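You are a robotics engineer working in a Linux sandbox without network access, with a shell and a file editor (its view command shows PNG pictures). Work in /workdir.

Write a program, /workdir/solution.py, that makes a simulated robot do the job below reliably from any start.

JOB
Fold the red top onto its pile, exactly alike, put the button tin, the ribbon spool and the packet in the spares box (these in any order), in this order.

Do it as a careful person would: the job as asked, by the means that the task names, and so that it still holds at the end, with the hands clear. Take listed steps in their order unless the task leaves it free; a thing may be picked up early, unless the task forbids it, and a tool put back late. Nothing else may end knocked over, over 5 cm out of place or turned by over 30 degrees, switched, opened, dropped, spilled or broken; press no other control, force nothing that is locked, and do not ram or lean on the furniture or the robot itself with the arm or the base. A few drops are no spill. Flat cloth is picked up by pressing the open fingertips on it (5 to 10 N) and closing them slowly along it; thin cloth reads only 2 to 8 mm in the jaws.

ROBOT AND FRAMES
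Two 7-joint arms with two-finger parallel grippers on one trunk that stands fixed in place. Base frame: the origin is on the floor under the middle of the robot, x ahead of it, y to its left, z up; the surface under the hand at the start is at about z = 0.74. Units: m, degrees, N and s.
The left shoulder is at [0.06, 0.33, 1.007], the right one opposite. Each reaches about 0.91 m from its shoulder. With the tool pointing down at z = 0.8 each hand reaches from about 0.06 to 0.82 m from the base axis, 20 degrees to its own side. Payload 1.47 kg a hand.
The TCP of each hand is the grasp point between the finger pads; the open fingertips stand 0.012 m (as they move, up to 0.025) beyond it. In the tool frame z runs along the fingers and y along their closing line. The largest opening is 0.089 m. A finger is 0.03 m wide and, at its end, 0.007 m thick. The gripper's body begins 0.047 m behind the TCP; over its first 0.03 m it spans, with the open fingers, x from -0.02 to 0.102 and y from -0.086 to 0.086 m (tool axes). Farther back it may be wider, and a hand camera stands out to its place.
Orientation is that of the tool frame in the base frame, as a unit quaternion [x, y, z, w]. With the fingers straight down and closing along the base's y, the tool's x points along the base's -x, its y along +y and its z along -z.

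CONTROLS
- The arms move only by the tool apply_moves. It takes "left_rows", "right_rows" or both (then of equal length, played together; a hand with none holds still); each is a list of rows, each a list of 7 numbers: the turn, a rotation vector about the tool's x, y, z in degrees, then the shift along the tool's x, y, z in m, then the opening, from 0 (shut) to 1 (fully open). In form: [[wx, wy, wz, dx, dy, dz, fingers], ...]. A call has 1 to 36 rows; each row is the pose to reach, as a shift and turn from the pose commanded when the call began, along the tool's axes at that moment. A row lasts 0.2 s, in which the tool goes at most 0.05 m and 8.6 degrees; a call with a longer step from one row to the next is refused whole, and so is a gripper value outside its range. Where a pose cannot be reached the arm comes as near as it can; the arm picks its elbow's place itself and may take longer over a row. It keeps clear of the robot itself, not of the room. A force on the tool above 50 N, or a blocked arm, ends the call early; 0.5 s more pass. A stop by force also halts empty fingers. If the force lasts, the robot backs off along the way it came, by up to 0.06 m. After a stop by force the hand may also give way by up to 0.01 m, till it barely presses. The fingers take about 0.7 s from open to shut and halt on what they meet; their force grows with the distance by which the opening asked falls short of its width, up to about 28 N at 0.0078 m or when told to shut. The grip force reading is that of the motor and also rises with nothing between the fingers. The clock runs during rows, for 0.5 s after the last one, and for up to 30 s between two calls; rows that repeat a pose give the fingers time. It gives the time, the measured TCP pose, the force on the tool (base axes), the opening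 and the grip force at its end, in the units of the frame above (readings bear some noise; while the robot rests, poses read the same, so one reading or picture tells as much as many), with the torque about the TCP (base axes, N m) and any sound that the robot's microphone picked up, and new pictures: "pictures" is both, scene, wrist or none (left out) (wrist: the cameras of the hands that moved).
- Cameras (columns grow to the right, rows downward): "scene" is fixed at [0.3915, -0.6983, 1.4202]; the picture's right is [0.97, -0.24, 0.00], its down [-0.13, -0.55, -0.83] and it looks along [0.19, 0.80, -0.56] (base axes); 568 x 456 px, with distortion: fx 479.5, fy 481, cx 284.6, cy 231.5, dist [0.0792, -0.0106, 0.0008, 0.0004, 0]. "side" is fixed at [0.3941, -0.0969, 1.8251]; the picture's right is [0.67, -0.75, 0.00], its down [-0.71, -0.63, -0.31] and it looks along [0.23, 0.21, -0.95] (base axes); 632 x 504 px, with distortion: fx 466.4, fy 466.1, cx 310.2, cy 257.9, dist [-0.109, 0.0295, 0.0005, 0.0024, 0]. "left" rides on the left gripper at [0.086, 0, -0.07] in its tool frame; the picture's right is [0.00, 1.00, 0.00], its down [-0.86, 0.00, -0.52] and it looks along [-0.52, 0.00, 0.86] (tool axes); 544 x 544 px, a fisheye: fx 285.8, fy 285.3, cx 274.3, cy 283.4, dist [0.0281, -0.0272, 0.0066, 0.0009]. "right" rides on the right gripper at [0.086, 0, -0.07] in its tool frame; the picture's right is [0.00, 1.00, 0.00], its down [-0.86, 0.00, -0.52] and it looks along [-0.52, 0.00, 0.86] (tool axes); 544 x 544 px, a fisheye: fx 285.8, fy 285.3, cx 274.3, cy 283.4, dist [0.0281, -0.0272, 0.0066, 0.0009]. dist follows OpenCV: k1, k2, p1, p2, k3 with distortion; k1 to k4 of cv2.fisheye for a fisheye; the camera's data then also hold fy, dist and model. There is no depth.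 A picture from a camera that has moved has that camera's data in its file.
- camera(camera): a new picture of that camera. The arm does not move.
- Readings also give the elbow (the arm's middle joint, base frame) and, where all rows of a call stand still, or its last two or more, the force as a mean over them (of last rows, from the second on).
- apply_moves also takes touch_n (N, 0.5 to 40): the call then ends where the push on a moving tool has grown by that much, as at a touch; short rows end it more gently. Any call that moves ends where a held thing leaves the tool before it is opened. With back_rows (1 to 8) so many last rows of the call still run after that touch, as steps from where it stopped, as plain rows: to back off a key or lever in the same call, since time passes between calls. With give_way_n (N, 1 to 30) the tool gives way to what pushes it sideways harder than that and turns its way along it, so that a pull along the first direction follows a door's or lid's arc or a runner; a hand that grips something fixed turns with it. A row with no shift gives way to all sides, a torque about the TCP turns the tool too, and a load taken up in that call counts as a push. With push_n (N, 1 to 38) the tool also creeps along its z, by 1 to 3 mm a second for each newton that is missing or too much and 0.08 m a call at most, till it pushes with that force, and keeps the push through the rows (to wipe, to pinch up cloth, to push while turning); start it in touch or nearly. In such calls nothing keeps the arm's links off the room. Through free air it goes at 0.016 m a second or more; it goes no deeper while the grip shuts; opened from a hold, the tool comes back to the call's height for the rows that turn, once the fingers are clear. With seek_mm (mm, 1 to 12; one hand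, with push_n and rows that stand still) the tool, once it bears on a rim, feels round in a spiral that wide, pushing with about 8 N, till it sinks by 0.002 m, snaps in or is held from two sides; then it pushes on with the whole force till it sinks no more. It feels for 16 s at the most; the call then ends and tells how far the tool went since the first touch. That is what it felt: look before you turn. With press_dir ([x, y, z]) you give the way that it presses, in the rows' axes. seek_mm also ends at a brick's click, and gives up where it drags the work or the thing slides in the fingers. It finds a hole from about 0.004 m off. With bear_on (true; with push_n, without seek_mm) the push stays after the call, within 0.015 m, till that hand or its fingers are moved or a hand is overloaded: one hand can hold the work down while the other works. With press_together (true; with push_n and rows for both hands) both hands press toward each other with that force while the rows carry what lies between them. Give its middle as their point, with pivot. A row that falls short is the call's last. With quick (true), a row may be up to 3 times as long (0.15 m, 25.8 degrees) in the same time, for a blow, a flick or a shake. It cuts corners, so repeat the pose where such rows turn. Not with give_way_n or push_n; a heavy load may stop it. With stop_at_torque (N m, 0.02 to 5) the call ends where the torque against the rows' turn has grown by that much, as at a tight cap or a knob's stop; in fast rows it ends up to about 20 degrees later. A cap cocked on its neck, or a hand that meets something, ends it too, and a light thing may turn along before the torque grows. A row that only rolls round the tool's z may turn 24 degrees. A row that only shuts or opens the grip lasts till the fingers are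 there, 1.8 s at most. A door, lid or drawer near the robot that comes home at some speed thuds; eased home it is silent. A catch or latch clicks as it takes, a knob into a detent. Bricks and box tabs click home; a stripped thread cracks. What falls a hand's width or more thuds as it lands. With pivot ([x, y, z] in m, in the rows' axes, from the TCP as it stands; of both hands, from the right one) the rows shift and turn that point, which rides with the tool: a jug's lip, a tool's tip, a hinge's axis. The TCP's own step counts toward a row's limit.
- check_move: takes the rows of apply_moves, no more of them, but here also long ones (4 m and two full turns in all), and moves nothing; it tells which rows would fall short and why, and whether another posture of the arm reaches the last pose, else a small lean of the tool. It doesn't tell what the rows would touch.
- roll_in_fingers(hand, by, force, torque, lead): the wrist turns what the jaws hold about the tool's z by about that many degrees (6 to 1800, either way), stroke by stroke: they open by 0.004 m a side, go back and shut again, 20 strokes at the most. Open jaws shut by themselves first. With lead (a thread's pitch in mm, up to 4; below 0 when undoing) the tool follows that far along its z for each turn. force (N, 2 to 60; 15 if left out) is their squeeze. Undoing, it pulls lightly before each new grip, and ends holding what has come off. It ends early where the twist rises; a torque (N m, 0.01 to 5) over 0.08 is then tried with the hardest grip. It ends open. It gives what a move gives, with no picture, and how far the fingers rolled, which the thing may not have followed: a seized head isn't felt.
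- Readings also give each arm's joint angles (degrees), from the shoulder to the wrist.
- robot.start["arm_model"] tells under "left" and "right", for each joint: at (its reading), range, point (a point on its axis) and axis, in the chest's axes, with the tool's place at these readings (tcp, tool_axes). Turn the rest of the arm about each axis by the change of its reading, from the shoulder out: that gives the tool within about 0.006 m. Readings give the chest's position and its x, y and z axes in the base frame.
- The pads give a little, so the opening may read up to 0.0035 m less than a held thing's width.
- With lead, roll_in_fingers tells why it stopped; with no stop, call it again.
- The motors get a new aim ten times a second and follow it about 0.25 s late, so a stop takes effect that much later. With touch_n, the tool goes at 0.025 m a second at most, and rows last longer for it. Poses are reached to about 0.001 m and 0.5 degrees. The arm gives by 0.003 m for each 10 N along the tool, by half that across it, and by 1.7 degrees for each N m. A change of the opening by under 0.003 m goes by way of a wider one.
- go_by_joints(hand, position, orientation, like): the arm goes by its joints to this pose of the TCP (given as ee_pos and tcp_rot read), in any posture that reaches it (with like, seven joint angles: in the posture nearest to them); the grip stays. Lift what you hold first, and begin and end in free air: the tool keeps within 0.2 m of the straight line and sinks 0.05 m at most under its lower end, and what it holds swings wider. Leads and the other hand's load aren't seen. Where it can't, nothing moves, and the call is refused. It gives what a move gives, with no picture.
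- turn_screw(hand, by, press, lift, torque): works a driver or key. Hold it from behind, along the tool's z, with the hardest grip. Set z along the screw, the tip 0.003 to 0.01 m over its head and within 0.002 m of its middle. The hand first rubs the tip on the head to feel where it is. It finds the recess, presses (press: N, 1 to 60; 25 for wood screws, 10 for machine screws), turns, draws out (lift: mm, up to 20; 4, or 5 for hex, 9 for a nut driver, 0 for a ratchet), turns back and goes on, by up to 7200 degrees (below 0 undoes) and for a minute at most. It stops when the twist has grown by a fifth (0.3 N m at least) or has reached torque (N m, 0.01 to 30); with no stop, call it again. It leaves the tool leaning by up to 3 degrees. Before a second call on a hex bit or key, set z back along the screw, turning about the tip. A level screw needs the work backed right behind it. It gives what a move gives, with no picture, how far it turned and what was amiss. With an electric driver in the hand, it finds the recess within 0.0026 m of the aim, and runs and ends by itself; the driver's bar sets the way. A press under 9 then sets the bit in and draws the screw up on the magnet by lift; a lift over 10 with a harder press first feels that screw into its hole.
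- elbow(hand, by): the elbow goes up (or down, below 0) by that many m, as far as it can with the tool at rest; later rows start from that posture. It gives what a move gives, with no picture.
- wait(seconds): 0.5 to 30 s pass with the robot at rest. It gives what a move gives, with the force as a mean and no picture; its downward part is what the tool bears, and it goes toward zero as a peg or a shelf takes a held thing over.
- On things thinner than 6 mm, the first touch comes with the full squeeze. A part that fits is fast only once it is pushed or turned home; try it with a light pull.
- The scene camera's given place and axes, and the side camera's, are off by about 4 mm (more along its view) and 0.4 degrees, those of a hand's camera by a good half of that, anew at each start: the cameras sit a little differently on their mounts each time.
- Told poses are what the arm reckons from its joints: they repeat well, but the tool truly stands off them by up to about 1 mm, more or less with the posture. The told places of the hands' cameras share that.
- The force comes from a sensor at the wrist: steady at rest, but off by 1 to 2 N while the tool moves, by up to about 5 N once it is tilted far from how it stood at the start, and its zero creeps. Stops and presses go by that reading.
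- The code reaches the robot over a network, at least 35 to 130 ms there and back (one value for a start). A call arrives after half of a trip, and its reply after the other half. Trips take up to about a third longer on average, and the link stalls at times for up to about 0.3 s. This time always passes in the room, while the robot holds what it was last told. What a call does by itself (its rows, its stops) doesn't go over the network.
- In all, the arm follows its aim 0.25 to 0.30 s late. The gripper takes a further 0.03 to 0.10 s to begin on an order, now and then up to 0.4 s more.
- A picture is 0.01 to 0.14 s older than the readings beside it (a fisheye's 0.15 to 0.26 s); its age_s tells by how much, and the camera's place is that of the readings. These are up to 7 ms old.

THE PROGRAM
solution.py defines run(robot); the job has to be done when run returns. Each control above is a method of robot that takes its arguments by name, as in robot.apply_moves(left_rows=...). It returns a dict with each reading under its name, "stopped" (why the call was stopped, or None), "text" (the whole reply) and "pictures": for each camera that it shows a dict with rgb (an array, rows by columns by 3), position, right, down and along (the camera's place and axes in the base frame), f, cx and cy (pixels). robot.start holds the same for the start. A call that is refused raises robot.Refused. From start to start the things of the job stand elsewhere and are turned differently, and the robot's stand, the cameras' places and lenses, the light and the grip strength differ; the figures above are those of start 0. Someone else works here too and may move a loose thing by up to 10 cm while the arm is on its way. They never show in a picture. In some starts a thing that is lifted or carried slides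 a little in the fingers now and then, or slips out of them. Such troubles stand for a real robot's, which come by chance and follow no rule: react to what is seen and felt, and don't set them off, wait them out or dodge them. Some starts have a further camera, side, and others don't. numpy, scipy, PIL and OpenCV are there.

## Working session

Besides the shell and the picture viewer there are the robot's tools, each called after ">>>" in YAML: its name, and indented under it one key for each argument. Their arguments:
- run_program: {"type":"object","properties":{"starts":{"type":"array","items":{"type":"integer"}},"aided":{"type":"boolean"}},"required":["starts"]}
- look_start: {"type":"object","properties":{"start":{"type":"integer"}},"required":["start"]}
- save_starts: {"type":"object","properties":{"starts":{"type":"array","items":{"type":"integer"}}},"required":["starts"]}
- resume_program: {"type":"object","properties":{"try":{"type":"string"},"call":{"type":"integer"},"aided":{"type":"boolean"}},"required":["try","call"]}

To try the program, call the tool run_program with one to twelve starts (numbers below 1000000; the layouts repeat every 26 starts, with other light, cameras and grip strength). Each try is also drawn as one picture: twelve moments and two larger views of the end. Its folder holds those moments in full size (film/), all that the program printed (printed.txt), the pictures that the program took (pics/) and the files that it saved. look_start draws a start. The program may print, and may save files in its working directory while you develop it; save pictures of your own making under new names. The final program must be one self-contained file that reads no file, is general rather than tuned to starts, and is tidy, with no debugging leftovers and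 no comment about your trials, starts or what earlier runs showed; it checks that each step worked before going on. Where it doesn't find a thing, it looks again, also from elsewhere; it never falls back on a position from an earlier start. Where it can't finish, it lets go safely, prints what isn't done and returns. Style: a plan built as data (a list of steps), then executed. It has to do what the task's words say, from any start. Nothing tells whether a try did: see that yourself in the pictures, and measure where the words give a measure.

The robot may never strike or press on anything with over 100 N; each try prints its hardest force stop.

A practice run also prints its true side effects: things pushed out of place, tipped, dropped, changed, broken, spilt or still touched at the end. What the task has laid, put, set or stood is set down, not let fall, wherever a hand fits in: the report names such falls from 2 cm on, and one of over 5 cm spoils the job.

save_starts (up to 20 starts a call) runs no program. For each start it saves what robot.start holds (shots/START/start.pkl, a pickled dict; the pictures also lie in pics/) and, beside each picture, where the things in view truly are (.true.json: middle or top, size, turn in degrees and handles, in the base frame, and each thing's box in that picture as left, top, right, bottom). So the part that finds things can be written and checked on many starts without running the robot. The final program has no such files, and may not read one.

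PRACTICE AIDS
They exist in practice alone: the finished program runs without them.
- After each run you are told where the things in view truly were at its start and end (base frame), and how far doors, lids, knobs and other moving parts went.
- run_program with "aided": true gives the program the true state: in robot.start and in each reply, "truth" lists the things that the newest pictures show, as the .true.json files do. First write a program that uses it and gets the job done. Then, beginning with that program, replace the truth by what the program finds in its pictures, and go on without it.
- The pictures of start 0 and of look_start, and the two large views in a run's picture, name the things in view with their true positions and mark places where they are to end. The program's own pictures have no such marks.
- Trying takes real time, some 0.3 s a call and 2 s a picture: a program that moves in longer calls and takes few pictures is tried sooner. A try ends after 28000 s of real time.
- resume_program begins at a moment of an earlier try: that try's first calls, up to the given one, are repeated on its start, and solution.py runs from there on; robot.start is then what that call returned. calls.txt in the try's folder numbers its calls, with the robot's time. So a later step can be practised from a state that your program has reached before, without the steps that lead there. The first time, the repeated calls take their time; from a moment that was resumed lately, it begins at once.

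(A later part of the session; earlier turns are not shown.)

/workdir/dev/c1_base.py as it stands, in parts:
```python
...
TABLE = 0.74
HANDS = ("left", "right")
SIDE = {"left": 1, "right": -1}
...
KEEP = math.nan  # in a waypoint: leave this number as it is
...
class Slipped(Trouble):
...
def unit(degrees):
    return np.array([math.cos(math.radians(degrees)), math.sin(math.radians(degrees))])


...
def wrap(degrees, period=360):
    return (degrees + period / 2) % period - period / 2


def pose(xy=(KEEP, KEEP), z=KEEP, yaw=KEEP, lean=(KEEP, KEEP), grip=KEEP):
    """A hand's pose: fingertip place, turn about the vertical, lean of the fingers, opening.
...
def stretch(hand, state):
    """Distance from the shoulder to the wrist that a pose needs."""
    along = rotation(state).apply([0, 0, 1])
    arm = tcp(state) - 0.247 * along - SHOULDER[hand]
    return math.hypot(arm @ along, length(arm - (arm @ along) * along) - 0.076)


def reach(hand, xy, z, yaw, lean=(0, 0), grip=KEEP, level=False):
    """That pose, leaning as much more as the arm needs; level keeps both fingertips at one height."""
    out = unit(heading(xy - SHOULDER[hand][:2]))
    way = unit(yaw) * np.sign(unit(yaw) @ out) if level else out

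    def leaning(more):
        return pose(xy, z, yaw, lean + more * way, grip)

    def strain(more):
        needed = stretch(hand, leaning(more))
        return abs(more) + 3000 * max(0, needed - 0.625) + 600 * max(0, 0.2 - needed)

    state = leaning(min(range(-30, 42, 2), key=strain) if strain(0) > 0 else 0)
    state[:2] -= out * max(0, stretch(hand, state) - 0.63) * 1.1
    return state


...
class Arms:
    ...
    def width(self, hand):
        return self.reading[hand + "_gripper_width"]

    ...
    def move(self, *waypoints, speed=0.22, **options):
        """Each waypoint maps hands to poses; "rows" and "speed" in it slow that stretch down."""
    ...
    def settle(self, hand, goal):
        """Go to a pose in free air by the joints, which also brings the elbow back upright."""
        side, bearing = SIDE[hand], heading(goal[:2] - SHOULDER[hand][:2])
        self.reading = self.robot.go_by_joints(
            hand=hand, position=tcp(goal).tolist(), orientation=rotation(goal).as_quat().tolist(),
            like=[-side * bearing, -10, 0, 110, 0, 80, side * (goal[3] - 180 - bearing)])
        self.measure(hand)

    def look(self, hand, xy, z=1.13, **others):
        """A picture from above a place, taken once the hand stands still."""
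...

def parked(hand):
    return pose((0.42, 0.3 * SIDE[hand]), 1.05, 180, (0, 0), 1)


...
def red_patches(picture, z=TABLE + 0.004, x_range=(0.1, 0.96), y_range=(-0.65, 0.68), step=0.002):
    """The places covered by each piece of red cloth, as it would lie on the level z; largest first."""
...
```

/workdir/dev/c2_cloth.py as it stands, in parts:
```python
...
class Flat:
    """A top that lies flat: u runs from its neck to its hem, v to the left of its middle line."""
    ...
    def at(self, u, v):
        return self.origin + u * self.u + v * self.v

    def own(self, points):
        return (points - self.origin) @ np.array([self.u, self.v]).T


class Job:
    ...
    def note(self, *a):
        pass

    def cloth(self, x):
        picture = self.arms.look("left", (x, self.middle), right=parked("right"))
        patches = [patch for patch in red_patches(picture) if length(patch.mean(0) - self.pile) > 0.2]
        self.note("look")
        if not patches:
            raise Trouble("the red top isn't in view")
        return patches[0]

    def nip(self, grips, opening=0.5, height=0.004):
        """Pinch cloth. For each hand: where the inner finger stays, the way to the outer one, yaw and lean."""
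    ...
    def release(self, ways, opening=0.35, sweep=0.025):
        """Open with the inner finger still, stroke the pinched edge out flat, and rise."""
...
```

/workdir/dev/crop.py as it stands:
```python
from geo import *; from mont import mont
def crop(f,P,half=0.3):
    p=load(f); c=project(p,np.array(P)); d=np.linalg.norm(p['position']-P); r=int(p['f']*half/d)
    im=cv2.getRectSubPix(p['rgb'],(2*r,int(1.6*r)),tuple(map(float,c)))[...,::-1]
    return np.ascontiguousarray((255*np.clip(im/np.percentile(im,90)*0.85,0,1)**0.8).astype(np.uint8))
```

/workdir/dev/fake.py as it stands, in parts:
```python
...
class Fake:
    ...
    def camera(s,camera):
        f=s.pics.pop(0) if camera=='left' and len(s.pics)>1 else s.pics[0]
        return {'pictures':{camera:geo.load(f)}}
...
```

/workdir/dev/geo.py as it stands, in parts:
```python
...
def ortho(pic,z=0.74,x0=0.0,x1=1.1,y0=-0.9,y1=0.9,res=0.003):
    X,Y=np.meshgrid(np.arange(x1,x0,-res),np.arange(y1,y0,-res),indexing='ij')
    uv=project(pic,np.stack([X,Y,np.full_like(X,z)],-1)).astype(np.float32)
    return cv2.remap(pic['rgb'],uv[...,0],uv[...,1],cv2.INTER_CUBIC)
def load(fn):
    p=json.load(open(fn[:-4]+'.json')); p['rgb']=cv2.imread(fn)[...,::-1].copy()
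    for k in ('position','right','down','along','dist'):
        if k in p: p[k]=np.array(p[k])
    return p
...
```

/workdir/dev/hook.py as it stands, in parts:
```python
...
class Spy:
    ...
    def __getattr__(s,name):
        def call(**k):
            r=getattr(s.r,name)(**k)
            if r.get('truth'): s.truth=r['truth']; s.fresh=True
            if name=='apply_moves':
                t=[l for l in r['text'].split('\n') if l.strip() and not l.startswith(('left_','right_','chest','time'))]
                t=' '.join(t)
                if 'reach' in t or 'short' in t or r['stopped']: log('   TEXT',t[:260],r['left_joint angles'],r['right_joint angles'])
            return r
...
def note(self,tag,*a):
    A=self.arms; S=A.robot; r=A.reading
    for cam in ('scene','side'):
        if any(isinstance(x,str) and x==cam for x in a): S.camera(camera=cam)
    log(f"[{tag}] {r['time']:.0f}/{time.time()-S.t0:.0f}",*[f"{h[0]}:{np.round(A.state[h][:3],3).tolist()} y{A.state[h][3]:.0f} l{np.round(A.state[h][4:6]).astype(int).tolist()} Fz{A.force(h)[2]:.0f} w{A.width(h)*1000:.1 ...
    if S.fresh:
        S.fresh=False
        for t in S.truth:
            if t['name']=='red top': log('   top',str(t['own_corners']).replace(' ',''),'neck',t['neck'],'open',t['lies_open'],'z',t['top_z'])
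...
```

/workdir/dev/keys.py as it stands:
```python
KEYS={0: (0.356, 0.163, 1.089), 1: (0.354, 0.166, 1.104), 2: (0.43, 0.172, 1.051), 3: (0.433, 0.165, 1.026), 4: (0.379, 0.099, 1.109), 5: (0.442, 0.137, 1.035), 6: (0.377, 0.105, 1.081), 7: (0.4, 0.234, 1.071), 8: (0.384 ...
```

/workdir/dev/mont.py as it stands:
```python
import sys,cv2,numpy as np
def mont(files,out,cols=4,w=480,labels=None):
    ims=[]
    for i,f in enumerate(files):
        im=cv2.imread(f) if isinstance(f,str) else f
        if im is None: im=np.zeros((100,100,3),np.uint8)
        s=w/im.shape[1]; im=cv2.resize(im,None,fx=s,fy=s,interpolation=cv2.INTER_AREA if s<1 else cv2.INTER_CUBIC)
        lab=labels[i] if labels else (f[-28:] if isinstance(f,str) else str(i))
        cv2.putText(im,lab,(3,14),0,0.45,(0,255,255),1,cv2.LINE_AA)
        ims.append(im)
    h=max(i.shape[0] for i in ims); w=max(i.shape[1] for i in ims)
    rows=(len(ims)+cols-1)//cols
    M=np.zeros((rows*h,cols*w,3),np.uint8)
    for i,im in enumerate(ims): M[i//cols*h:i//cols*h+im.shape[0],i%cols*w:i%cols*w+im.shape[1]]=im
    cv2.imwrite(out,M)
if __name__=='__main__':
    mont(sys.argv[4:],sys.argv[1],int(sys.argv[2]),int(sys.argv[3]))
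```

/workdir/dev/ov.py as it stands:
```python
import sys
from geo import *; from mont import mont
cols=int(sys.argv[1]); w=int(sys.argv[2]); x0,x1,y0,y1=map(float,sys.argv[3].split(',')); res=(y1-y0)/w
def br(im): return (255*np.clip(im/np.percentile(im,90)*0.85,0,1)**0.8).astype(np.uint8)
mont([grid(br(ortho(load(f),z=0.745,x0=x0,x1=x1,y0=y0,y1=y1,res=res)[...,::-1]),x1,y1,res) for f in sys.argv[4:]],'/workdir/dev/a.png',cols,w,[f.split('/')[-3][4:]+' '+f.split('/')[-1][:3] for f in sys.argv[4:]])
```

>>> run_program:
  starts: [3,5,6,10,14,19]
  aided: true

```text
start 3: the program ran to its end; ended at 24 s after 11 calls; force stops 0; side effects: red top is still touched; picture: runs/010_start3/film.png
truly, at the start (base frame, m): red top middle [0.403, 0.052, 0.772], its own corners (two of the hem, then the upper outer ends) [[0.409, -0.027, 0.741], [0.399, 0.045, 0.741], [0.5, 0.103, 0.741], [0.327, -0.005, 0.741]], the middle of its top edge [0.423, 0.136, 0.745], 21% lying open; button tin middle [0.667, -0.219, 0.759], turned -37.0 degrees; spares box top [0.61, -0.34, 0.753], turned -90.0 degrees; ribbon spool middle [0.515, -0.117, 0.758], turned 86.0 degrees; packet middle [0.58, -0.212, 0.759], turned -164.0 degrees; folded red top middle [0.368, -0.356, 0.801], turned -90.0 degrees; folded red top middle [0.375, -0.351, 0.78], turned -89.0 degrees; folded red top middle [0.368, -0.359, 0.759], turned -92.0 degrees; order board middle [0.368, -0.356, 0.744], turned -90.0 degrees; spares box middle [0.61, -0.34, 0.766], turned -90.0 degrees
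truly, at the end (base frame, m): red top middle [0.581, 0.002, 0.841], its own corners (two of the hem, then the upper outer ends) [[0.516, 0.115, 0.742], [0.651, -0.058, 0.77], [0.615, -0.019, 1.081], [0.604, 0.155, 0.741]], the middle of its top edge [0.659, -0.056, 0.84], 23% lying open; button tin middle [0.667, -0.219, 0.759], turned -37.0 degrees; spares box top [0.61, -0.34, 0.753], turned -90.0 degrees; ribbon spool middle [0.515, -0.117, 0.758], turned 86.0 degrees; packet middle [0.58, -0.212, 0.759], turned -164.0 degrees; spares board middle [0.61, -0.26, 0.744], turned -90.0 degrees
failed

start 5: the program ran to its end; ended at 20 s after 10 calls; force stops 0; side effects: red top is still touched; picture: runs/010_start5/film.png
truly, at the start (base frame, m): red top middle [0.401, 0.075, 0.772], its own corners (two of the hem, then the upper outer ends) [[0.414, -0.003, 0.741], [0.398, 0.068, 0.741], [0.495, 0.134, 0.741], [0.33, 0.013, 0.741]], the middle of its top edge [0.416, 0.161, 0.745], 21% lying open; button tin middle [0.549, -0.124, 0.758], turned -154.0 degrees; spares box top [0.628, -0.364, 0.753], turned -84.0 degrees; ribbon spool middle [0.599, -0.239, 0.761], turned -65.0 degrees; packet middle [0.743, -0.17, 0.75], turned 86.0 degrees; folded red top middle [0.351, -0.345, 0.801], turned -91.0 degrees; folded red top middle [0.357, -0.34, 0.78], turned -90.0 degrees; folded red top middle [0.351, -0.348, 0.759], turned -93.0 degrees; order board middle [0.351, -0.344, 0.744], turned -91.0 degrees; spares board middle [0.621, -0.285, 0.744], turned -84.0 degrees; spares box middle [0.628, -0.364, 0.766], turned -84.0 degrees
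truly, at the end (base frame, m): red top middle [0.401, 0.074, 0.768], its own corners (two of the hem, then the upper outer ends) [[0.413, -0.003, 0.741], [0.399, 0.068, 0.741], [0.481, 0.129, 0.743], [0.33, 0.011, 0.741]], the middle of its top edge [0.416, 0.161, 0.745], 20% lying open; button tin middle [0.549, -0.124, 0.758], turned -154.0 degrees; spares box top [0.628, -0.364, 0.753], turned -84.0 degrees; ribbon spool middle [0.599, -0.239, 0.761], turned -65.0 degrees; packet middle [0.743, -0.17, 0.75], turned 86.0 degrees; folded red top middle [0.357, -0.34, 0.78], turned -90.0 degrees; order board middle [0.351, -0.344, 0.744], turned -91.0 degrees; folded red top middle [0.351, -0.348, 0.759], turned -93.0 degrees; folded red top middle [0.351, -0.345, 0.801], turned -91.0 degrees; spares board middle [0.621, -0.285, 0.744], turned -84.0 degrees
failed

start 6: the program ran to its end; ended at 24 s after 11 calls; force stops 0; side effects: red top is still touched; picture: runs/010_start6/film.png
truly, at the start (base frame, m): red top middle [0.425, 0.044, 0.772], its own corners (two of the hem, then the upper outer ends) [[0.419, -0.035, 0.741], [0.421, 0.038, 0.741], [0.529, 0.08, 0.741], [0.342, 0.0, 0.741]], the middle of its top edge [0.458, 0.124, 0.745], 21% lying open; button tin middle [0.618, -0.281, 0.759], turned 31.0 degrees; spares box top [0.661, -0.4, 0.753], turned 88.0 degrees; ribbon spool middle [0.723, -0.142, 0.752], turned 128.0 degrees; packet middle [0.76, -0.267, 0.75], turned 53.0 degrees; spares board middle [0.61, -0.36, 0.744], turned -90.0 degrees; spares box middle [0.661, -0.4, 0.766], turned 88.0 degrees; folded red top middle [0.356, -0.426, 0.801], turned -89.0 degrees; folded red top middle [0.364, -0.419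, 0.78], turned -88.0 degrees; folded red top middle [0.356, -0.428, 0.759], turned -90.0 degrees; order board middle [0.356, -0.425, 0.744], turned -89.0 degrees
truly, at the end (base frame, m): red top middle [0.575, -0.042, 0.845], its own corners (two of the hem, then the upper outer ends) [[0.463, 0.036, 0.742], [0.628, -0.16, 0.782], [0.624, -0.071, 1.083], [0.59, 0.11, 0.743]], the middle of its top edge [0.636, -0.111, 0.837], 21% lying open; button tin middle [0.618, -0.281, 0.759], turned 31.0 degrees; spares box top [0.661, -0.4, 0.753], turned 88.0 degrees; ribbon spool middle [0.723, -0.142, 0.752], turned 128.0 degrees; packet middle [0.76, -0.267, 0.75], turned 53.0 degrees
failed

start 10: the program ran to its end; ended at 26 s after 12 calls; force stops 0; side effects: red top is still touched; picture: runs/010_start10/film.png
truly, at the start (base frame, m): red top middle [0.393, 0.055, 0.772], its own corners (two of the hem, then the upper outer ends) [[0.41, -0.023, 0.741], [0.391, 0.047, 0.741], [0.483, 0.119, 0.741], [0.326, -0.012, 0.741]], the middle of its top edge [0.402, 0.141, 0.745], 21% lying open; button tin middle [0.756, -0.261, 0.75], turned 8.0 degrees; spares box top [0.604, -0.26, 0.753], turned 179.0 degrees; ribbon spool middle [0.753, -0.165, 0.752], turned -160.0 degrees; packet middle [0.58, -0.105, 0.759], turned -120.0 degrees; folded red top middle [0.357, -0.333, 0.801], turned -95.0 degrees; folded red top middle [0.363, -0.331, 0.78], turned -94.0 degrees; folded red top middle [0.356, -0.339, 0.759], turned -97.0 degrees; order board middle [0.357, -0.332, 0.744], turned -95.0 degrees
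truly, at the end (base frame, m): red top middle [0.62, -0.017, 0.85], its own corners (two of the hem, then the upper outer ends) [[0.64, 0.104, 0.745], [0.65, -0.075, 0.771], [0.612, -0.019, 1.086], [0.686, 0.095, 0.741]], the middle of its top edge [0.649, -0.085, 0.866], 16% lying open; button tin middle [0.756, -0.261, 0.75], turned 8.0 degrees; spares box top [0.604, -0.26, 0.753], turned 179.0 degrees; ribbon spool middle [0.753, -0.165, 0.752], turned -160.0 degrees; packet middle [0.58, -0.105, 0.759], turned -120.0 degrees; spares box middle [0.604, -0.26, 0.766], turned 179.0 degrees; spares board middle [0.613, -0.255, 0.744], turned -89.0 degrees
failed

start 14: the program ran to its end; ended at 130 s after 60 calls; force stops 0; side effects: none; picture: runs/010_start14/film.png
truly, at the start (base frame, m): red top middle [0.418, 0.098, 0.772], its own corners (two of the hem, then the upper outer ends) [[0.413, 0.019, 0.741], [0.414, 0.092, 0.741], [0.522, 0.135, 0.741], [0.335, 0.053, 0.741]], the middle of its top edge [0.45, 0.179, 0.745], 21% lying open; button tin middle [0.569, -0.209, 0.759], turned 163.0 degrees; spares box top [0.631, -0.403, 0.753], turned -89.0 degrees; ribbon spool middle [0.597, -0.077, 0.752], turned 104.0 degrees; packet middle [0.759, -0.215, 0.75], turned 28.0 degrees; folded red top middle [0.36, -0.397, 0.801], turned -85.0 degrees; folded red top middle [0.367, -0.387, 0.78], turned -84.0 degrees; folded red top middle [0.362, -0.395, 0.759], turned -86.0 degrees; order board middle [0.36, -0.396, 0.744], turned -85.0 degrees
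truly, at the end (base frame, m): red top middle [0.355, -0.405, 0.823], its own corners (two of the hem, then the upper outer ends) [[0.434, -0.284, 0.782], [0.416, -0.419, 0.816], [0.382, -0.495, 0.76], [0.303, -0.307, 0.806]], the middle of its top edge [0.451, -0.397, 0.838], 32% lying open; button tin middle [0.569, -0.209, 0.759], turned 163.0 degrees; spares box top [0.631, -0.403, 0.753], turned -89.0 degrees; ribbon spool middle [0.597, -0.077, 0.752], turned 104.0 degrees; packet middle [0.759, -0.215, 0.75], turned 28.0 degrees; folded red top middle [0.36, -0.397, 0.801], turned -85.0 degrees; folded red top middle [0.367, -0.387, 0.78], turned -84.0 degrees; folded red top middle [0.362, -0.395, 0.759], turned -86.0 degrees; order board middle [0.36, -0.396, 0.744], turned -85.0 degrees; spares box middle [0.631, -0.403, 0.766], turned -89.0 degrees; spares board middle [0.629, -0.323, 0.744], turned -89.0 degrees

start 19: the program ran to its end; ended at 109 s after 47 calls; force stops 1, the hardest at 50 N; side effects: red top is still touched; picture: runs/010_start19/film.png
truly, at the start (base frame, m): red top middle [0.398, 0.151, 0.772], its own corners (two of the hem, then the upper outer ends) [[0.375, 0.075, 0.741], [0.392, 0.146, 0.741], [0.508, 0.163, 0.741], [0.307, 0.126, 0.741]], the middle of its top edge [0.448, 0.222, 0.745], 20% lying open; button tin middle [0.665, -0.097, 0.759], turned -19.0 degrees; spares box top [0.612, -0.332, 0.753], turned -91.0 degrees; ribbon spool middle [0.763, -0.2, 0.752], turned -177.0 degrees; packet middle [0.648, -0.212, 0.759], turned -152.0 degrees; folded red top middle [0.366, -0.332, 0.801], turned -87.0 degrees; folded red top middle [0.373, -0.324, 0.78], turned -86.0 degrees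; folded red top middle [0.368, -0.333, 0.759], turned -89.0 degrees
truly, at the end (base frame, m): red top middle [0.463, 0.18, 0.749], its own corners (two of the hem, then the upper outer ends) [[0.675, 0.204, 0.746], [0.674, 0.149, 0.761], [0.387, 0.177, 0.747], [0.371, 0.144, 0.758]], the middle of its top edge [0.273, 0.193, 0.742], 51% lying open; button tin middle [0.665, -0.097, 0.759], turned -19.0 degrees; spares box top [0.612, -0.332, 0.753], turned -91.0 degrees; ribbon spool middle [0.763, -0.2, 0.752], turned -177.0 degrees; packet middle [0.648, -0.212, 0.759], turned -152.0 degrees; folded red top middle [0.373, -0.324, 0.78], turned -86.0 degrees
failed
```

```bash
cd /workdir/dev; for s in 3 5 6 10 14 19; do echo == $s; grep -E -m2 '^\[(near|shut)' ../runs/010_start$s/log.txt | cut -c1-140; grep -E -m2 '^\[(near|shut)' ../runs/009_start$s/log.txt | tail -1| cut -c1-140; grep -E 'TEXT|^<run|\[flat|\[strip|\[taut' ../runs/010_start$s/log.txt | cut -c1-260; done; python ov.py 4 400 0.2,0.75,-0.1,0.52 $(ls ../runs/010_start14/pics/*_left.png | tail -4) $(ls ../runs/010_start19/pics/*_left.png | tail -4); python - <<'E'
from crop import *
F=sorted(glob.glob(f'../runs/010_start14/pics/*_scene.png'))
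L=[crop(F[1],[0.35,0.2,0.85]),crop(sorted(glob.glob(f'../runs/010_start19/pics/*_scene.png'))[1],[0.35,0.2,0.85]),crop(F[2],[0.4,0.2,1.0]),crop(F[3],[0.4,-0.39,1.0])]+[crop(f,[0.36,-0.39,0.87],0.22) for f in F[4:7]]
L.append(np.ascontiguousarray(ortho(load(sorted(glob.glob(f'../runs/010_start14/pics/*_right.png'))[-1]),0.82,0.2,0.52,-0.6,-0.2,0.001)[...,::-1]))
mont(L,'b.png',4,400)
E
```

```text
== 3
[near] 18/28 l:[0.312,-0.012,0.747] y294 l[8,-18] Fz5 w45.0 r:[0.503,0.113,0.747] y130 l[-13,15] Fz1 w44.3
[shut] 20/55 l:[0.331,-0.003,0.749] y294 l[8,-18] Fz8 w1.5 r:[0.487,0.103,0.747] y130 l[-12,16] Fz5 w2.8
[shut] 21/66 l:[0.333,-0.003,0.749] y301 l[10,-17] Fz8 w2.8 r:[0.491,0.101,0.748] y129 l[-12,16] Fz6 w2.8
   TEXT left joints allow a turn about the tool's z of: [270.0, -170.0] right joints allow a turn about the tool's z of: [140.0, -220.0] stopped in row 18 (left hand): the held thing left the tool; the commanded pose is now the measured one [7.3, -26.7, -3.0, 
<run_path>.Slipped: stopped in row 18 (left hand): the held thing left the tool; the commanded pose is now the measured one
== 5
[near] 18/29 l:[0.315,0.007,0.747] y296 l[9,-18] Fz7 w44.8 r:[0.499,0.141,0.747] y133 l[-14,15] Fz1 w44.4
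[shut] 20/52 l:[0.336,0.016,0.749] y296 l[9,-18] Fz7 w0.0 r:[0.483,0.127,0.746] y133 l[-13,14] Fz5 w2.8
[shut] 19/79 l:[0.336,0.015,0.748] y170 l[20,-3] Fz5 w3.2 r:[0.483,0.149,0.743] y223 l[0,0] Fz6 w4.8
<run_path>.Slipped: the fingers closed on nothing
== 6
[near] 18/28 l:[0.326,-0.007,0.747] y292 l[7,-19] Fz5 w44.5 r:[0.534,0.085,0.747] y120 l[-10,17] Fz1 w44.8
[shut] 20/54 l:[0.346,0.0,0.749] y292 l[7,-19] Fz8 w2.0 r:[0.515,0.078,0.748] y120 l[-10,18] Fz6 w2.9
[shut] 19/62 l:[0.346,-0.001,0.748] y158 l[19,-8] Fz5 w2.9 r:[0.515,0.079,0.748] y121 l[-10,17] Fz5 w2.9
   TEXT left joints allow a turn about the tool's z of: [210.0, -210.0] right joints allow a turn about the tool's z of: [140.0, -220.0] stopped in row 18 (left hand): the held thing left the tool; the commanded pose is now the measured one [4.8, -22.6, 4.4, 1
<run_path>.Slipped: stopped in row 18 (left hand): the held thing left the tool; the commanded pose is now the measured one
== 10
[near] 17/27 l:[0.309,-0.015,0.747] y294 l[8,-18] Fz5 w44.8 r:[0.482,0.122,0.743] y227 l[0,0] Fz0 w44.1
[shut] 19/58 l:[0.329,-0.007,0.749] y294 l[8,-18] Fz6 w2.4 r:[0.471,0.139,0.744] y227 l[1,0] Fz6 w4.6
[shut] 20/66 l:[0.33,-0.007,0.749] y309 l[12,-16] Fz3 w2.8 r:[0.47,0.116,0.748] y317 l[-14,14] Fz5 w2.4
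   TEXT left joints allow a turn about the tool's z of: [140.0, -230.0] right joints allow a turn about the tool's z of: [250.0, -120.0] stopped in row 1 (left hand): the held thing left the tool; the commanded pose is now the measured one [-0.2, 21.0, -19.0, 
<run_path>.Slipped: stopped in row 1 (left hand): the held thing left the tool; the commanded pose is now the measured one
== 14
[near] 17/26 l:[0.32,0.045,0.747] y293 l[8,-18] Fz2 w44.5 r:[0.526,0.141,0.747] y121 l[-10,17] Fz-0 w44.7
[shut] 19/50 l:[0.341,0.052,0.748] y293 l[8,-19] Fz5 w2.3 r:[0.508,0.134,0.747] y121 l[-10,17] Fz6 w2.9
[shut] 20/59 l:[0.342,0.052,0.748] y158 l[19,-7] Fz6 w3.1 r:[0.511,0.132,0.747] y301 l[-10,17] Fz6 w2.3
[taut] 25/124 l:[0.61,0.419,1.09] y190 l[0,0] Fz-1 w2.3 r:[0.61,-0.045,1.09] y188 l[5,3] Fz-0 w2.9 0.232
[flat] 34/186 [0.398, 0.174] -4.315 0.301 0.157
[flat] 54/329 [0.283, 0.18] -4.367 0.422 0.155
[strip] 97/518 [0.287, 0.164] -3.285 0.417 0.099
== 19
[near] 16/28 l:[0.289,0.122,0.745] y280 l[2,-10] Fz2 w44.5 r:[0.512,0.17,0.747] y108 l[-6,19] Fz0 w44.8
[shut] 18/53 l:[0.311,0.125,0.745] y280 l[2,-10] Fz7 w2.4 r:[0.492,0.166,0.748] y108 l[-6,19] Fz6 w2.9
[shut] 19/63 l:[0.31,0.126,0.744] y145 l[8,-6] Fz5 w2.9 r:[0.492,0.165,0.748] y288 l[-6,19] Fz5 w2.9
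[taut] 26/146 l:[0.61,0.465,1.09] y125 l[0,0] Fz-0 w2.4 r:[0.61,-0.015,1.09] y223 l[7,4] Fz0 w2.9 0.24
[flat] 35/197 [0.375, 0.195] -3.537 0.297 0.158
[flat] 57/345 [0.268, 0.198] -3.486 0.416 0.155
[strip] 101/542 [0.259, 0.187] -1.267 0.426 0.095
   TEXT left joints allow a turn about the tool's z of: [190.0, -160.0] right joints allow a turn about the tool's z of: [70.0, -310.0] stops so far: 1, the hardest at 50 N stopped in row 12 (left hand): the force on the tool passed its limit at 50 N (the read
<run_path>.Trouble: stopped in row 12 (left hand): the force on the tool passed its limit at 50 N (the readings are from after the stop); the commanded pose is now the measured one
```

View /workdir/dev/a.png

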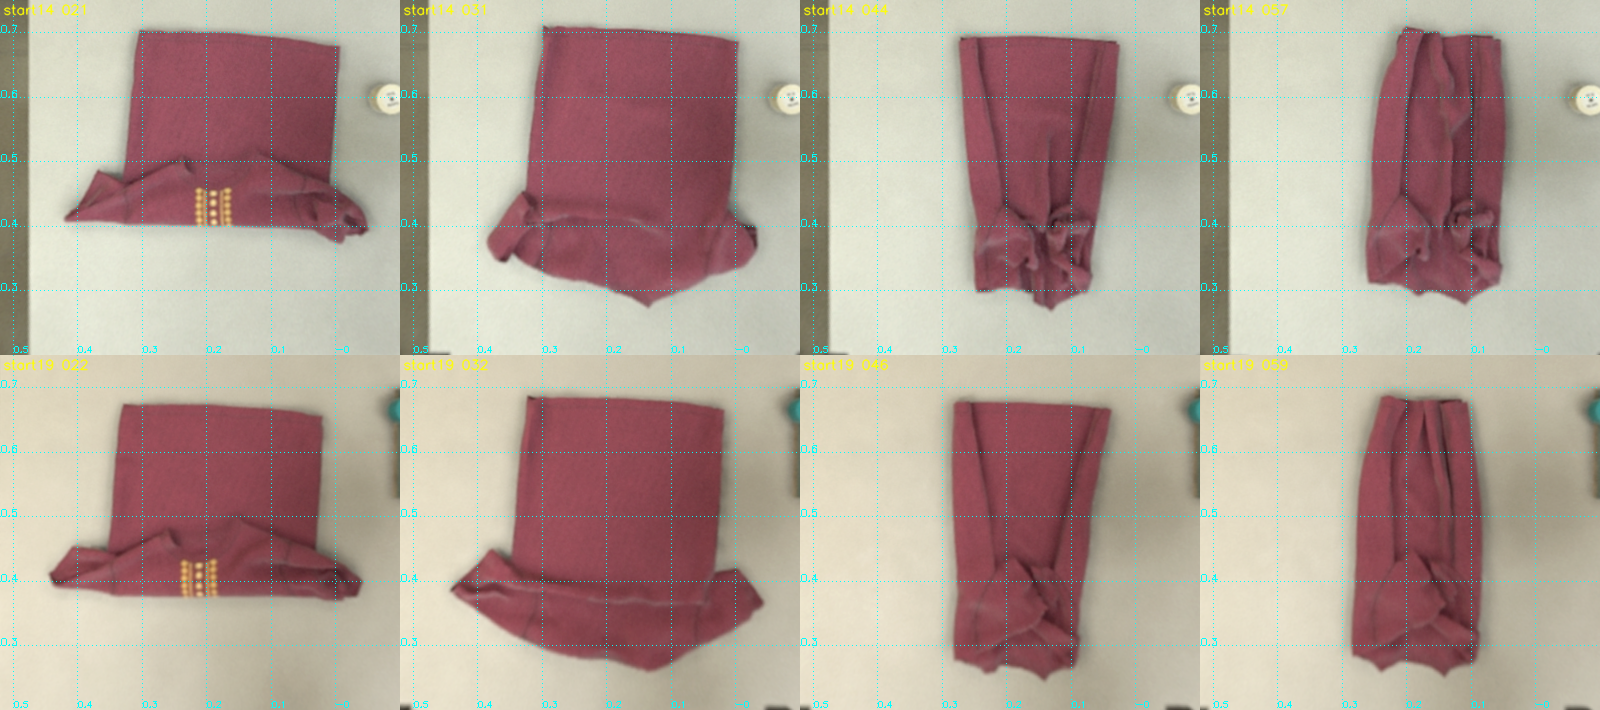

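View /workdir/dev/b.png

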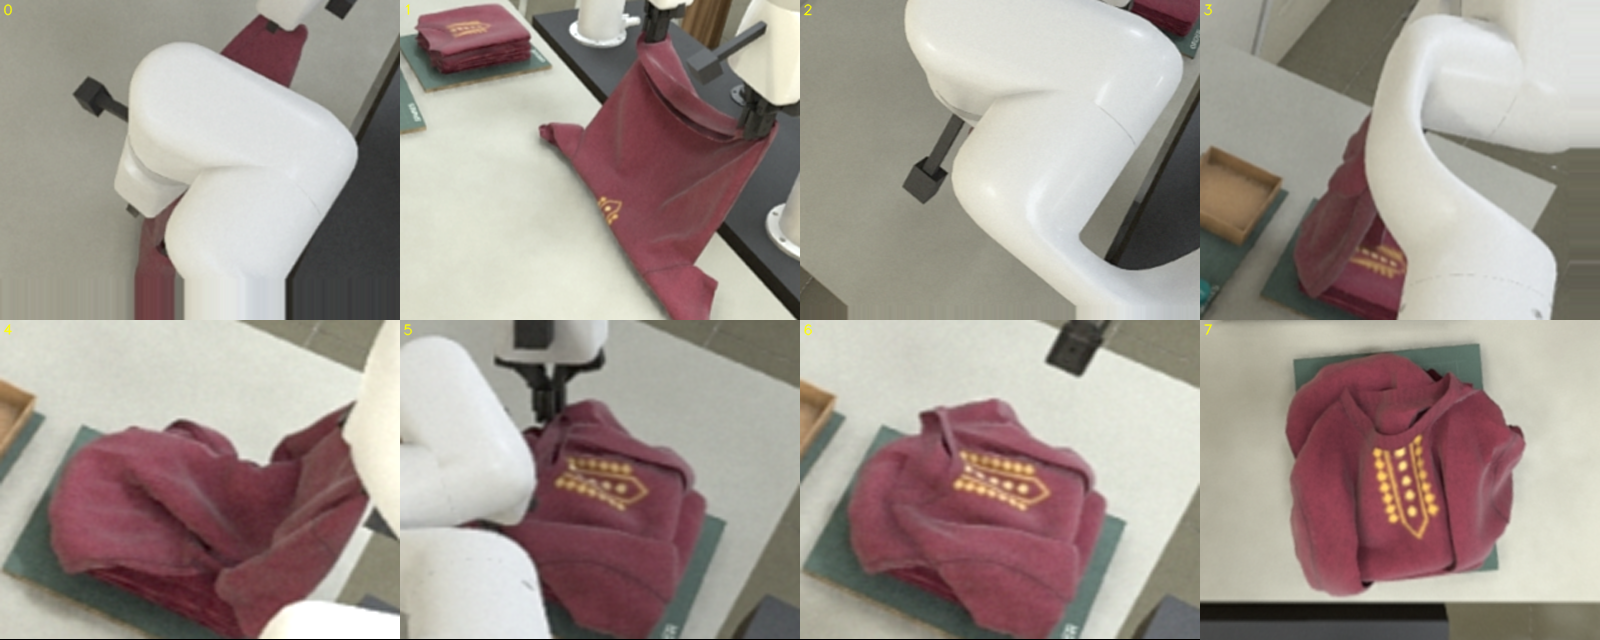

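```bash
cd /workdir/dev; grep TEXT ../runs/010_start19/log.txt | cut -c260-; tail -5 ../runs/010_start19/calls.txt; ls ../runs/010_start19/film | tail -4; python - <<'E'
exec(open('c1_base.py').read())
for h,y in(('left',0.262),('right',0.112)):
    for z in (0.88,0.76): print(h,np.round(reach(h,np.array([0.265,y]),z,180+90*SIDE[h],np.array([0,-12.*SIDE[h]]),0.55,True),3))
from mont import mont; import glob
mont(sorted(glob.glob('../runs/010_start19/film/*.png'))[-3:],'a.png',3,500)
E
```

```text
dings are [15.3, -0.1, -40.4, 166.0, 53.9, 56.7, 15.8] [-53.0, -37.5, 118.1, 130.1, 68.5, 38.7, 106.5]
43 99.2 s apply_moves
44 101.4 s apply_moves
45 101.5 s camera
46 105.6 s apply_moves
47 109.1 s apply_moves
08_81s.png
09_93s.png
10_99s.png
11_109s.png
left [ 2.65e-01  2.62e-01  8.80e-01  2.70e+02  0.00e+00 -1.20e+01  5.50e-01]
left [2.65e-01 2.62e-01 7.60e-01 2.70e+02 0.00e+00 1.80e+01 5.50e-01]
right [ 0.265  0.112  0.88  90.     0.    12.     0.55 ]
right [ 0.265  0.112  0.76  90.     0.    12.     0.55 ]
```

View /workdir/dev/a.png

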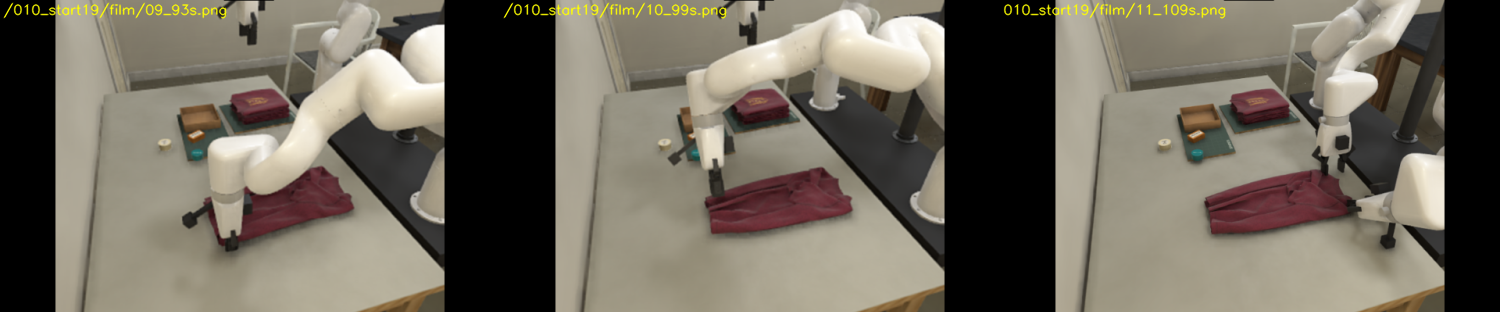

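```bash
cd /workdir/dev; python - <<'E'
s=open('c1_base.py').read()
a=s.index('    def strain(more)'); b=s.index('    state[:2] -= out')
s=s[:a]+'''    def strain(more):
        return more + 3000 * max(0, stretch(hand, leaning(more)) - 0.625)

    state = leaning(min(range(0, 26 if level else 42, 2), key=strain) if strain(0) > 0 else 0)
'''+s[b:]
open('c1_base.py','w').write(s)
E
cat > x1.py <<'E'
def pair(centre,z,angle,apart,pitch=0,grip=KEEP,tilt=12):
    return {hand: reach(hand, centre + apart * side * unit(angle + 90), z, 180 + 90 * side + angle,
                        -tilt * side * unit(angle + 90) + pitch * unit(angle), grip) for hand, side in SIDE.items()}
def halve(J,patch,L=0.225):
    A=J.arms; top=J.top=Flat(patch,0.34,0.06); own=top.own(patch)
    end=own[abs(own[:,0]-top.length+0.03)<0.005,1]; mid=(end.min()+end.max())/2; ap=max(0.048,min(0.06,np.ptp(end)/2-0.018))
    hem=np.median([own[abs(own[:,1]-mid-v)<0.003,0].max() for v in(-ap,0,ap)])
    J.note('strip',top.origin,top.angle,hem,mid,ap)
    grips={h:(top.at(hem-0.026,mid+ap*s),top.u,180+90*s+top.angle,-14*s*top.v) for h,s in SIDE.items()}
    A.move({h:reach(h,g[0]+0.05*SIDE[h]*top.v,0.95,g[2],g[3],0.5) for h,g in grips.items()})
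    J.nip(grips,0.5,0.006)
    r=hem-0.026-L
    A.move(*[pair(top.at(L+r*u+0.012*(u<0),mid*(1+u)/2),TABLE+0.012+z,top.angle,ap,p,tilt=14) for u,z,p in((0.2,0.75*r,0),(-0.15,0.8*r,10),(-1,0.018,25))],speed=0.15)
    J.note('halved')
    J.release({h:-top.u for h in HANDS},sweep=0.012)
def packet(patch):
    (cx,cy),(a,b),ang=cv2.minAreaRect(patch.astype(np.float32)*1000); ang=wrap(ang,90)
    u,v=unit(ang),unit(ang+90); U,Vv=patch@u,patch@v
    far=np.percentile(U,99.5); row=Vv[abs(U-far+0.025)<0.004]
    return far*u+(row.min()+row.max())/2*v,ang,far-U.min(),np.ptp(row)
def carry(J,patch,bite=0.025):
    A=J.arms; end,ang,L,Wd=packet(patch); u,v=unit(ang),unit(ang+90); ap=Wd/2-0.022
    J.note('packet',end,ang,L,Wd)
    grips={h:(end-bite*u+ap*s*v,u,180+90*s+ang,-12*s*v) for h,s in SIDE.items()}
    A.move({h:reach(h,g[0]+0.05*SIDE[h]*v,0.95,g[2],g[3],0.5) for h,g in grips.items()})
    J.nip(grips,0.5,0.008)
    H=L-bite
    A.move(pair(end-0.06*u,0.80,ang,ap),pair(end-0.75*L*u,TABLE+0.85*H,ang,ap),pair(end-0.75*L*u,0.811+H+0.045,ang,ap),speed=0.18); J.note('hang','scene')
    a=J.pile_angle; w=unit(a); far=J.pile+0.1145*w
    A.move(pair(far+0.015*w,0.811+H+0.04,a,ap),speed=0.2); J.note('over','scene')
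    A.move(*[pair(far-x*w,0.811+z,a,ap) for x,z in((-0.015,H+0.008),(0.035,H-0.015),(0.11,H-0.075),(H-0.01,0.04),(H+0.005,0.018))],speed=0.12); J.note('down','scene')
    J.release({h:-w for h in HANDS},sweep=0.012)
    A.move({"left":pose((0.42,0.05),1.02,220,(0,0)),"right":reach('right',J.pile-(0,0.05),1.0,130)})
    A.look("right",J.pile,1.03,left=parked("left")); J.note("end","scene")
E
cat > e9.py <<'E'
def main(robot):
    J=Job(robot); A=J.arms; J.pile=np.array([0.366,-0.332]); J.pile_angle=3; J.middle=0.2; J.neck=0.28
    patch=[p for p in red_patches(robot.camera(camera='left')['pictures']['left']) if p.mean(0)[1]>0][0]
    halve(J,patch); carry(J,J.cloth(0.42))
E
cat c1_base.py c2_cloth.py keys.py hook.py x1.py e9.py > ../solution.py; python fake.py 19 ../runs/010_start19/pics/059_left.png 2>&1| grep -v wrist | tail -3 | cut -c1-150
```

```text
[open] 45/0 l:[0.053,-0.299,0.929] y273 l[1,-12] Fz0 w31.1 r:[0.058,-0.397,0.929] y93 l[-1,12] Fz0 w31.1
[end] 50/0 scene
```

>>> resume_program:
  try: "010_start19"
  call: 44
  aided: true

```text
start 19: the program ran to its end; ended at 122 s after 7 calls; force stops 0; side effects: none; picture: runs/011_start19/film.png
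truly, at the start (base frame, m): red top middle [0.398, 0.151, 0.772], its own corners (two of the hem, then the upper outer ends) [[0.375, 0.075, 0.741], [0.392, 0.146, 0.741], [0.508, 0.163, 0.741], [0.307, 0.126, 0.741]], the middle of its top edge [0.448, 0.222, 0.745], 20% lying open; button tin middle [0.665, -0.097, 0.759], turned -19.0 degrees; spares box top [0.612, -0.332, 0.753], turned -91.0 degrees; ribbon spool middle [0.763, -0.2, 0.752], turned -177.0 degrees; packet middle [0.648, -0.212, 0.759], turned -152.0 degrees; folded red top middle [0.366, -0.332, 0.801], turned -87.0 degrees; folded red top middle [0.373, -0.324, 0.78], turned -86.0 degrees; folded red top middle [0.368, -0.333, 0.759], turned -89.0 degrees
truly, at the end (base frame, m): red top middle [0.384, 0.184, 0.754], its own corners (two of the hem, then the upper outer ends) [[0.308, 0.213, 0.769], [0.297, 0.153, 0.752], [0.38, 0.177, 0.747], [0.362, 0.146, 0.757]], the middle of its top edge [0.267, 0.191, 0.742], 29% lying open; button tin middle [0.665, -0.097, 0.759], turned -19.0 degrees; spares box top [0.612, -0.332, 0.753], turned -91.0 degrees; ribbon spool middle [0.763, -0.2, 0.752], turned -177.0 degrees; packet middle [0.648, -0.212, 0.759], turned -152.0 degrees; folded red top middle [0.366, -0.332, 0.801], turned -87.0 degrees; folded red top middle [0.373, -0.324, 0.78], turned -86.0 degrees; folded red top middle [0.368, -0.333, 0.759], turned -89.0 degrees; order board middle [0.365, -0.331, 0.744], turned -88.0 degrees; spares box middle [0.612, -0.332, 0.766], turned -91.0 degrees; spares board middle [0.613, -0.252, 0.744], turned -91.0 degrees
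failed
```

```bash
cd /workdir/dev; cat ../runs/011_start19/log.txt | cut -c1-400; ls ../runs/011_start19/pics/*.png; python mont.py a.png 2 600 $(ls ../runs/011_start19/film/*.png | tail -n 5 | sed -n '1p;5p')
```

```text
[strip] 101/2 [0.259, 0.186] -1.228 0.42 -0.003 0.053
   top [[0.675,0.204,0.746],[0.674,0.149,0.761],[0.387,0.177,0.747],[0.372,0.144,0.758]] neck [0.274, 0.192, 0.742] open 0.51 z 0.775
[near] 108/14 l:[0.677,0.228,0.748] y269 l[0,-14] Fz1 w44.5 r:[0.674,0.121,0.75] y89 l[1,26] Fz0 w44.5
   top [[0.676,0.205,0.748],[0.674,0.145,0.76],[0.387,0.177,0.747],[0.372,0.144,0.758]] neck [0.274, 0.192, 0.742] open 0.51 z 0.775
[shut] 110/25 l:[0.655,0.225,0.747] y269 l[0,-14] Fz5 w4.0 r:[0.652,0.125,0.75] y89 l[1,26] Fz7 w4.5
   top [[0.656,0.203,0.753],[0.653,0.139,0.771],[0.39,0.177,0.747],[0.375,0.144,0.758]] neck [0.277, 0.192, 0.742] open 0.5 z 0.775
[halved] 115/54 l:[0.328,0.238,0.77] y269 l[25,-15] Fz0 w4.0 r:[0.325,0.132,0.77] y89 l[25,13] Fz0 w4.0
   top [[0.324,0.214,0.773],[0.318,0.15,0.782],[0.38,0.176,0.747],[0.36,0.146,0.755]] neck [0.268, 0.191, 0.742] open 0.29 z 0.804
[open] 118/72 l:[0.3,0.239,0.87] y269 l[25,-15] Fz0 w30.7 r:[0.298,0.133,0.87] y89 l[25,13] Fz-0 w30.7
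   top [[0.308,0.213,0.769],[0.297,0.153,0.752],[0.38,0.177,0.747],[0.362,0.146,0.757]] neck [0.267, 0.191, 0.742] open 0.29 z 0.801
   TEXT left hand out of reach, approached as far as the arm can: row 14 (row 14: joint 6 at its end (1 is at the shoulder); short by 0.016 m and 5.0 degrees) left joints allow a turn about the tool's z of: [30.0, -320.0] right joints allow a turn about the tool's z o [155.9, -18.6, -117.7, 74.9, 163.6, -94.6, -140.0] [140.4, 28.4, -145.6, 120.9, 15.3, 83.7, -10.3]
 ~~~~~~~^^^^^^
  File "solution.py", line 288, in cloth
    picture = self.arms.look("left", (x, self.middle), right=parked("right"))
  File "solution.py", line 172, in look
    self.move(goals, {hand: pose()})
    ~~~~~~~~~^^^^^^^^^^^^^^^^^^^^^^^
  File "solution.py", line 159, in move
    raise Trouble(stopped or "a hand fell short of its pose")
<run_path>.Trouble: a hand fell short of its pose

../runs/011_start19/pics/061_left.png
```

View /workdir/dev/a.png

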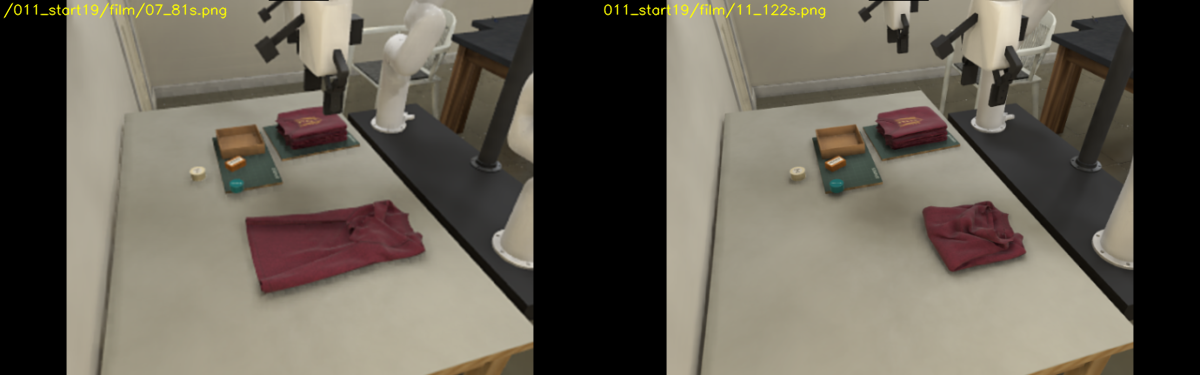

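```bash
cd /workdir/dev; python - <<'E'
s=open('c1_base.py').read()
a=s.index('        self.move(goals, {hand: pose()})'); b=s.index('def parked')
s=s[:a]+'''        for arm, goal in reversed(goals.items()):
            if abs(self.reading[arm + "_joint angles"][2]) > 40:
                self.settle(arm, goal)
        self.move(goals, {hand: pose()})
        return self.robot.camera(camera=hand)["pictures"][hand]


'''+s[b:]
open('c1_base.py','w').write(s)
s=open('hook.py').read()
s=s.replace("s.truth=r['truth']; s.fresh=True","s.truth=r['truth']; s.fresh|=name=='camera'")
s=s.replace("w{A.width(h)*1000:.1f}\"","w{A.width(h)*1000:.1f} j{r[h+'_joint angles'][2]:.0f}\"")
open('hook.py','w').write(s)
E
sed -i 's/(-0.15,0.8\*r,10),(-1,0.018,25)/(-0.15,0.8*r,0),(-1,0.018,0)/' x1.py
cat c1_base.py c2_cloth.py keys.py hook.py x1.py e9.py > ../solution.py
```

```text
(no output)
```

>>> resume_program:
  try: "010_start19"
  call: 44
  aided: true

```text
start 19: the program ran to its end; ended at 148 s after 22 calls; force stops 0; side effects: none; picture: runs/012_start19/film.png
truly, at the start (base frame, m): red top middle [0.398, 0.151, 0.772], its own corners (two of the hem, then the upper outer ends) [[0.375, 0.075, 0.741], [0.392, 0.146, 0.741], [0.508, 0.163, 0.741], [0.307, 0.126, 0.741]], the middle of its top edge [0.448, 0.222, 0.745], 20% lying open; button tin middle [0.665, -0.097, 0.759], turned -19.0 degrees; spares box top [0.612, -0.332, 0.753], turned -91.0 degrees; ribbon spool middle [0.763, -0.2, 0.752], turned -177.0 degrees; packet middle [0.648, -0.212, 0.759], turned -152.0 degrees; folded red top middle [0.366, -0.332, 0.801], turned -87.0 degrees; folded red top middle [0.373, -0.324, 0.78], turned -86.0 degrees; folded red top middle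 [0.368, -0.333, 0.759], turned -89.0 degrees
truly, at the end (base frame, m): red top middle [0.411, -0.392, 0.814], its own corners (two of the hem, then the upper outer ends) [[0.527, -0.322, 0.795], [0.405, -0.422, 0.818], [0.389, -0.359, 0.816], [0.492, -0.362, 0.751]], the middle of its top edge [0.485, -0.371, 0.781], 24% lying open; button tin middle [0.665, -0.097, 0.759], turned -19.0 degrees; spares box top [0.612, -0.332, 0.753], turned -91.0 degrees; ribbon spool middle [0.763, -0.2, 0.752], turned -177.0 degrees; packet middle [0.648, -0.212, 0.759], turned -152.0 degrees; folded red top middle [0.365, -0.332, 0.801], turned -87.0 degrees; folded red top middle [0.373, -0.324, 0.78], turned -86.0 degrees; folded red top middle [0.368, -0.333, 0.759], turned -89.0 degrees; order board middle [0.365, -0.331, 0.744], turned -88.0 degrees; spares box middle [0.612, -0.332, 0.766], turned -91.0 degrees; spares board middle [0.613, -0.252, 0.744], turned -91.0 degrees
```

```bash
cd /workdir/dev; tail -n +5 ../runs/012_start19/log.txt | cut -c1-170; python - <<'E'
from crop import *
F=sorted(glob.glob(f'../runs/012_start19/pics/*_scene.png'))
def o(c,*a): return np.ascontiguousarray((255*(ortho(load(sorted(glob.glob(f'../runs/012_start19/pics/*_{c}.png'))[-1]),*a)[...,::-1]/255)**0.7).astype(np.uint8))
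L=[o('left',0.75,0.22,0.54,0,0.4,0.001),crop(F[0],[0.35,0.2,0.95],0.2),crop(F[1],[0.45,-0.33,0.9],0.25),crop(F[2],[0.4,-0.33,0.85],0.25),crop(F[3],[0.4,-0.33,0.85],0.25),o('right',0.82,0.22,0.54,-0.55,-0.15,0.001)]
mont(L,'b.png',3,400)
E
```

```text
[halved] 114/114 l:[0.328,0.238,0.77] y269 l[0,-14] Fz0 w4.0 j9 r:[0.325,0.132,0.77] y89 l[0,14] Fz0 w4.0 j25
[open] 117/140 l:[0.3,0.239,0.87] y269 l[0,-14] Fz-0 w31.2 j10 r:[0.298,0.133,0.87] y89 l[0,14] Fz0 w31.2 j31
[look] 120/150
   top [[0.299,0.215,0.767],[0.29,0.153,0.751],[0.373,0.177,0.747],[0.355,0.147,0.757]] neck [0.26, 0.191, 0.742] open 0.3 z 0.798
[packet] 120/150 [0.47, 0.18] -6.34 0.221 0.207
[near] 126/164 l:[0.477,0.262,0.75] y264 l[-1,-12] Fz4 w44.5 j4 r:[0.459,0.099,0.75] y84 l[1,12] Fz6 w45.1 j16
[shut] 129/191 l:[0.455,0.265,0.75] y263 l[-1,-12] Fz5 w0.8 j4 r:[0.437,0.101,0.75] y84 l[2,12] Fz6 w7.2 j16
[hang] 132/226 l:[0.315,0.28,1.052] y264 l[-1,-12] Fz-0 w0.8 j1 r:[0.297,0.117,1.052] y84 l[1,12] Fz-1 w6.7 j23 scene
   top [[0.32,0.206,0.797],[0.257,0.119,0.894],[0.273,0.173,0.934],[0.364,0.067,0.741]] neck [0.273, 0.134, 0.815] open 0.12 z 1.07
[over] 136/268 l:[0.491,-0.244,1.047] y273 l[5,-18] Fz-0 w0.8 j35 r:[0.5,-0.407,1.047] y93 l[-1,12] Fz-1 w6.7 j-24 scene
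   top [[0.544,-0.309,0.795],[0.471,-0.408,0.888],[0.469,-0.352,0.926],[0.491,-0.361,0.752]] neck [0.479, -0.365, 0.813] open 0.12 z 1.067
[down] 140/315 l:[0.275,-0.255,0.829] y273 l[1,-12] Fz-0 w0.8 j26 r:[0.284,-0.418,0.829] y93 l[-1,12] Fz1 w6.7 j-30 scene
   top [[0.525,-0.322,0.801],[0.404,-0.422,0.819],[0.388,-0.358,0.816],[0.492,-0.362,0.751]] neck [0.485, -0.371, 0.781] open 0.24 z 0.853
[open] 143/341 l:[0.248,-0.256,0.929] y273 l[1,-12] Fz-0 w30.7 j25 r:[0.256,-0.42,0.929] y93 l[-1,12] Fz-0 w30.7 j-24
[end] 148/350 scene
   top [[0.527,-0.322,0.795],[0.405,-0.422,0.818],[0.389,-0.359,0.816],[0.492,-0.362,0.751]] neck [0.485, -0.371, 0.781] open 0.24 z 0.859
```

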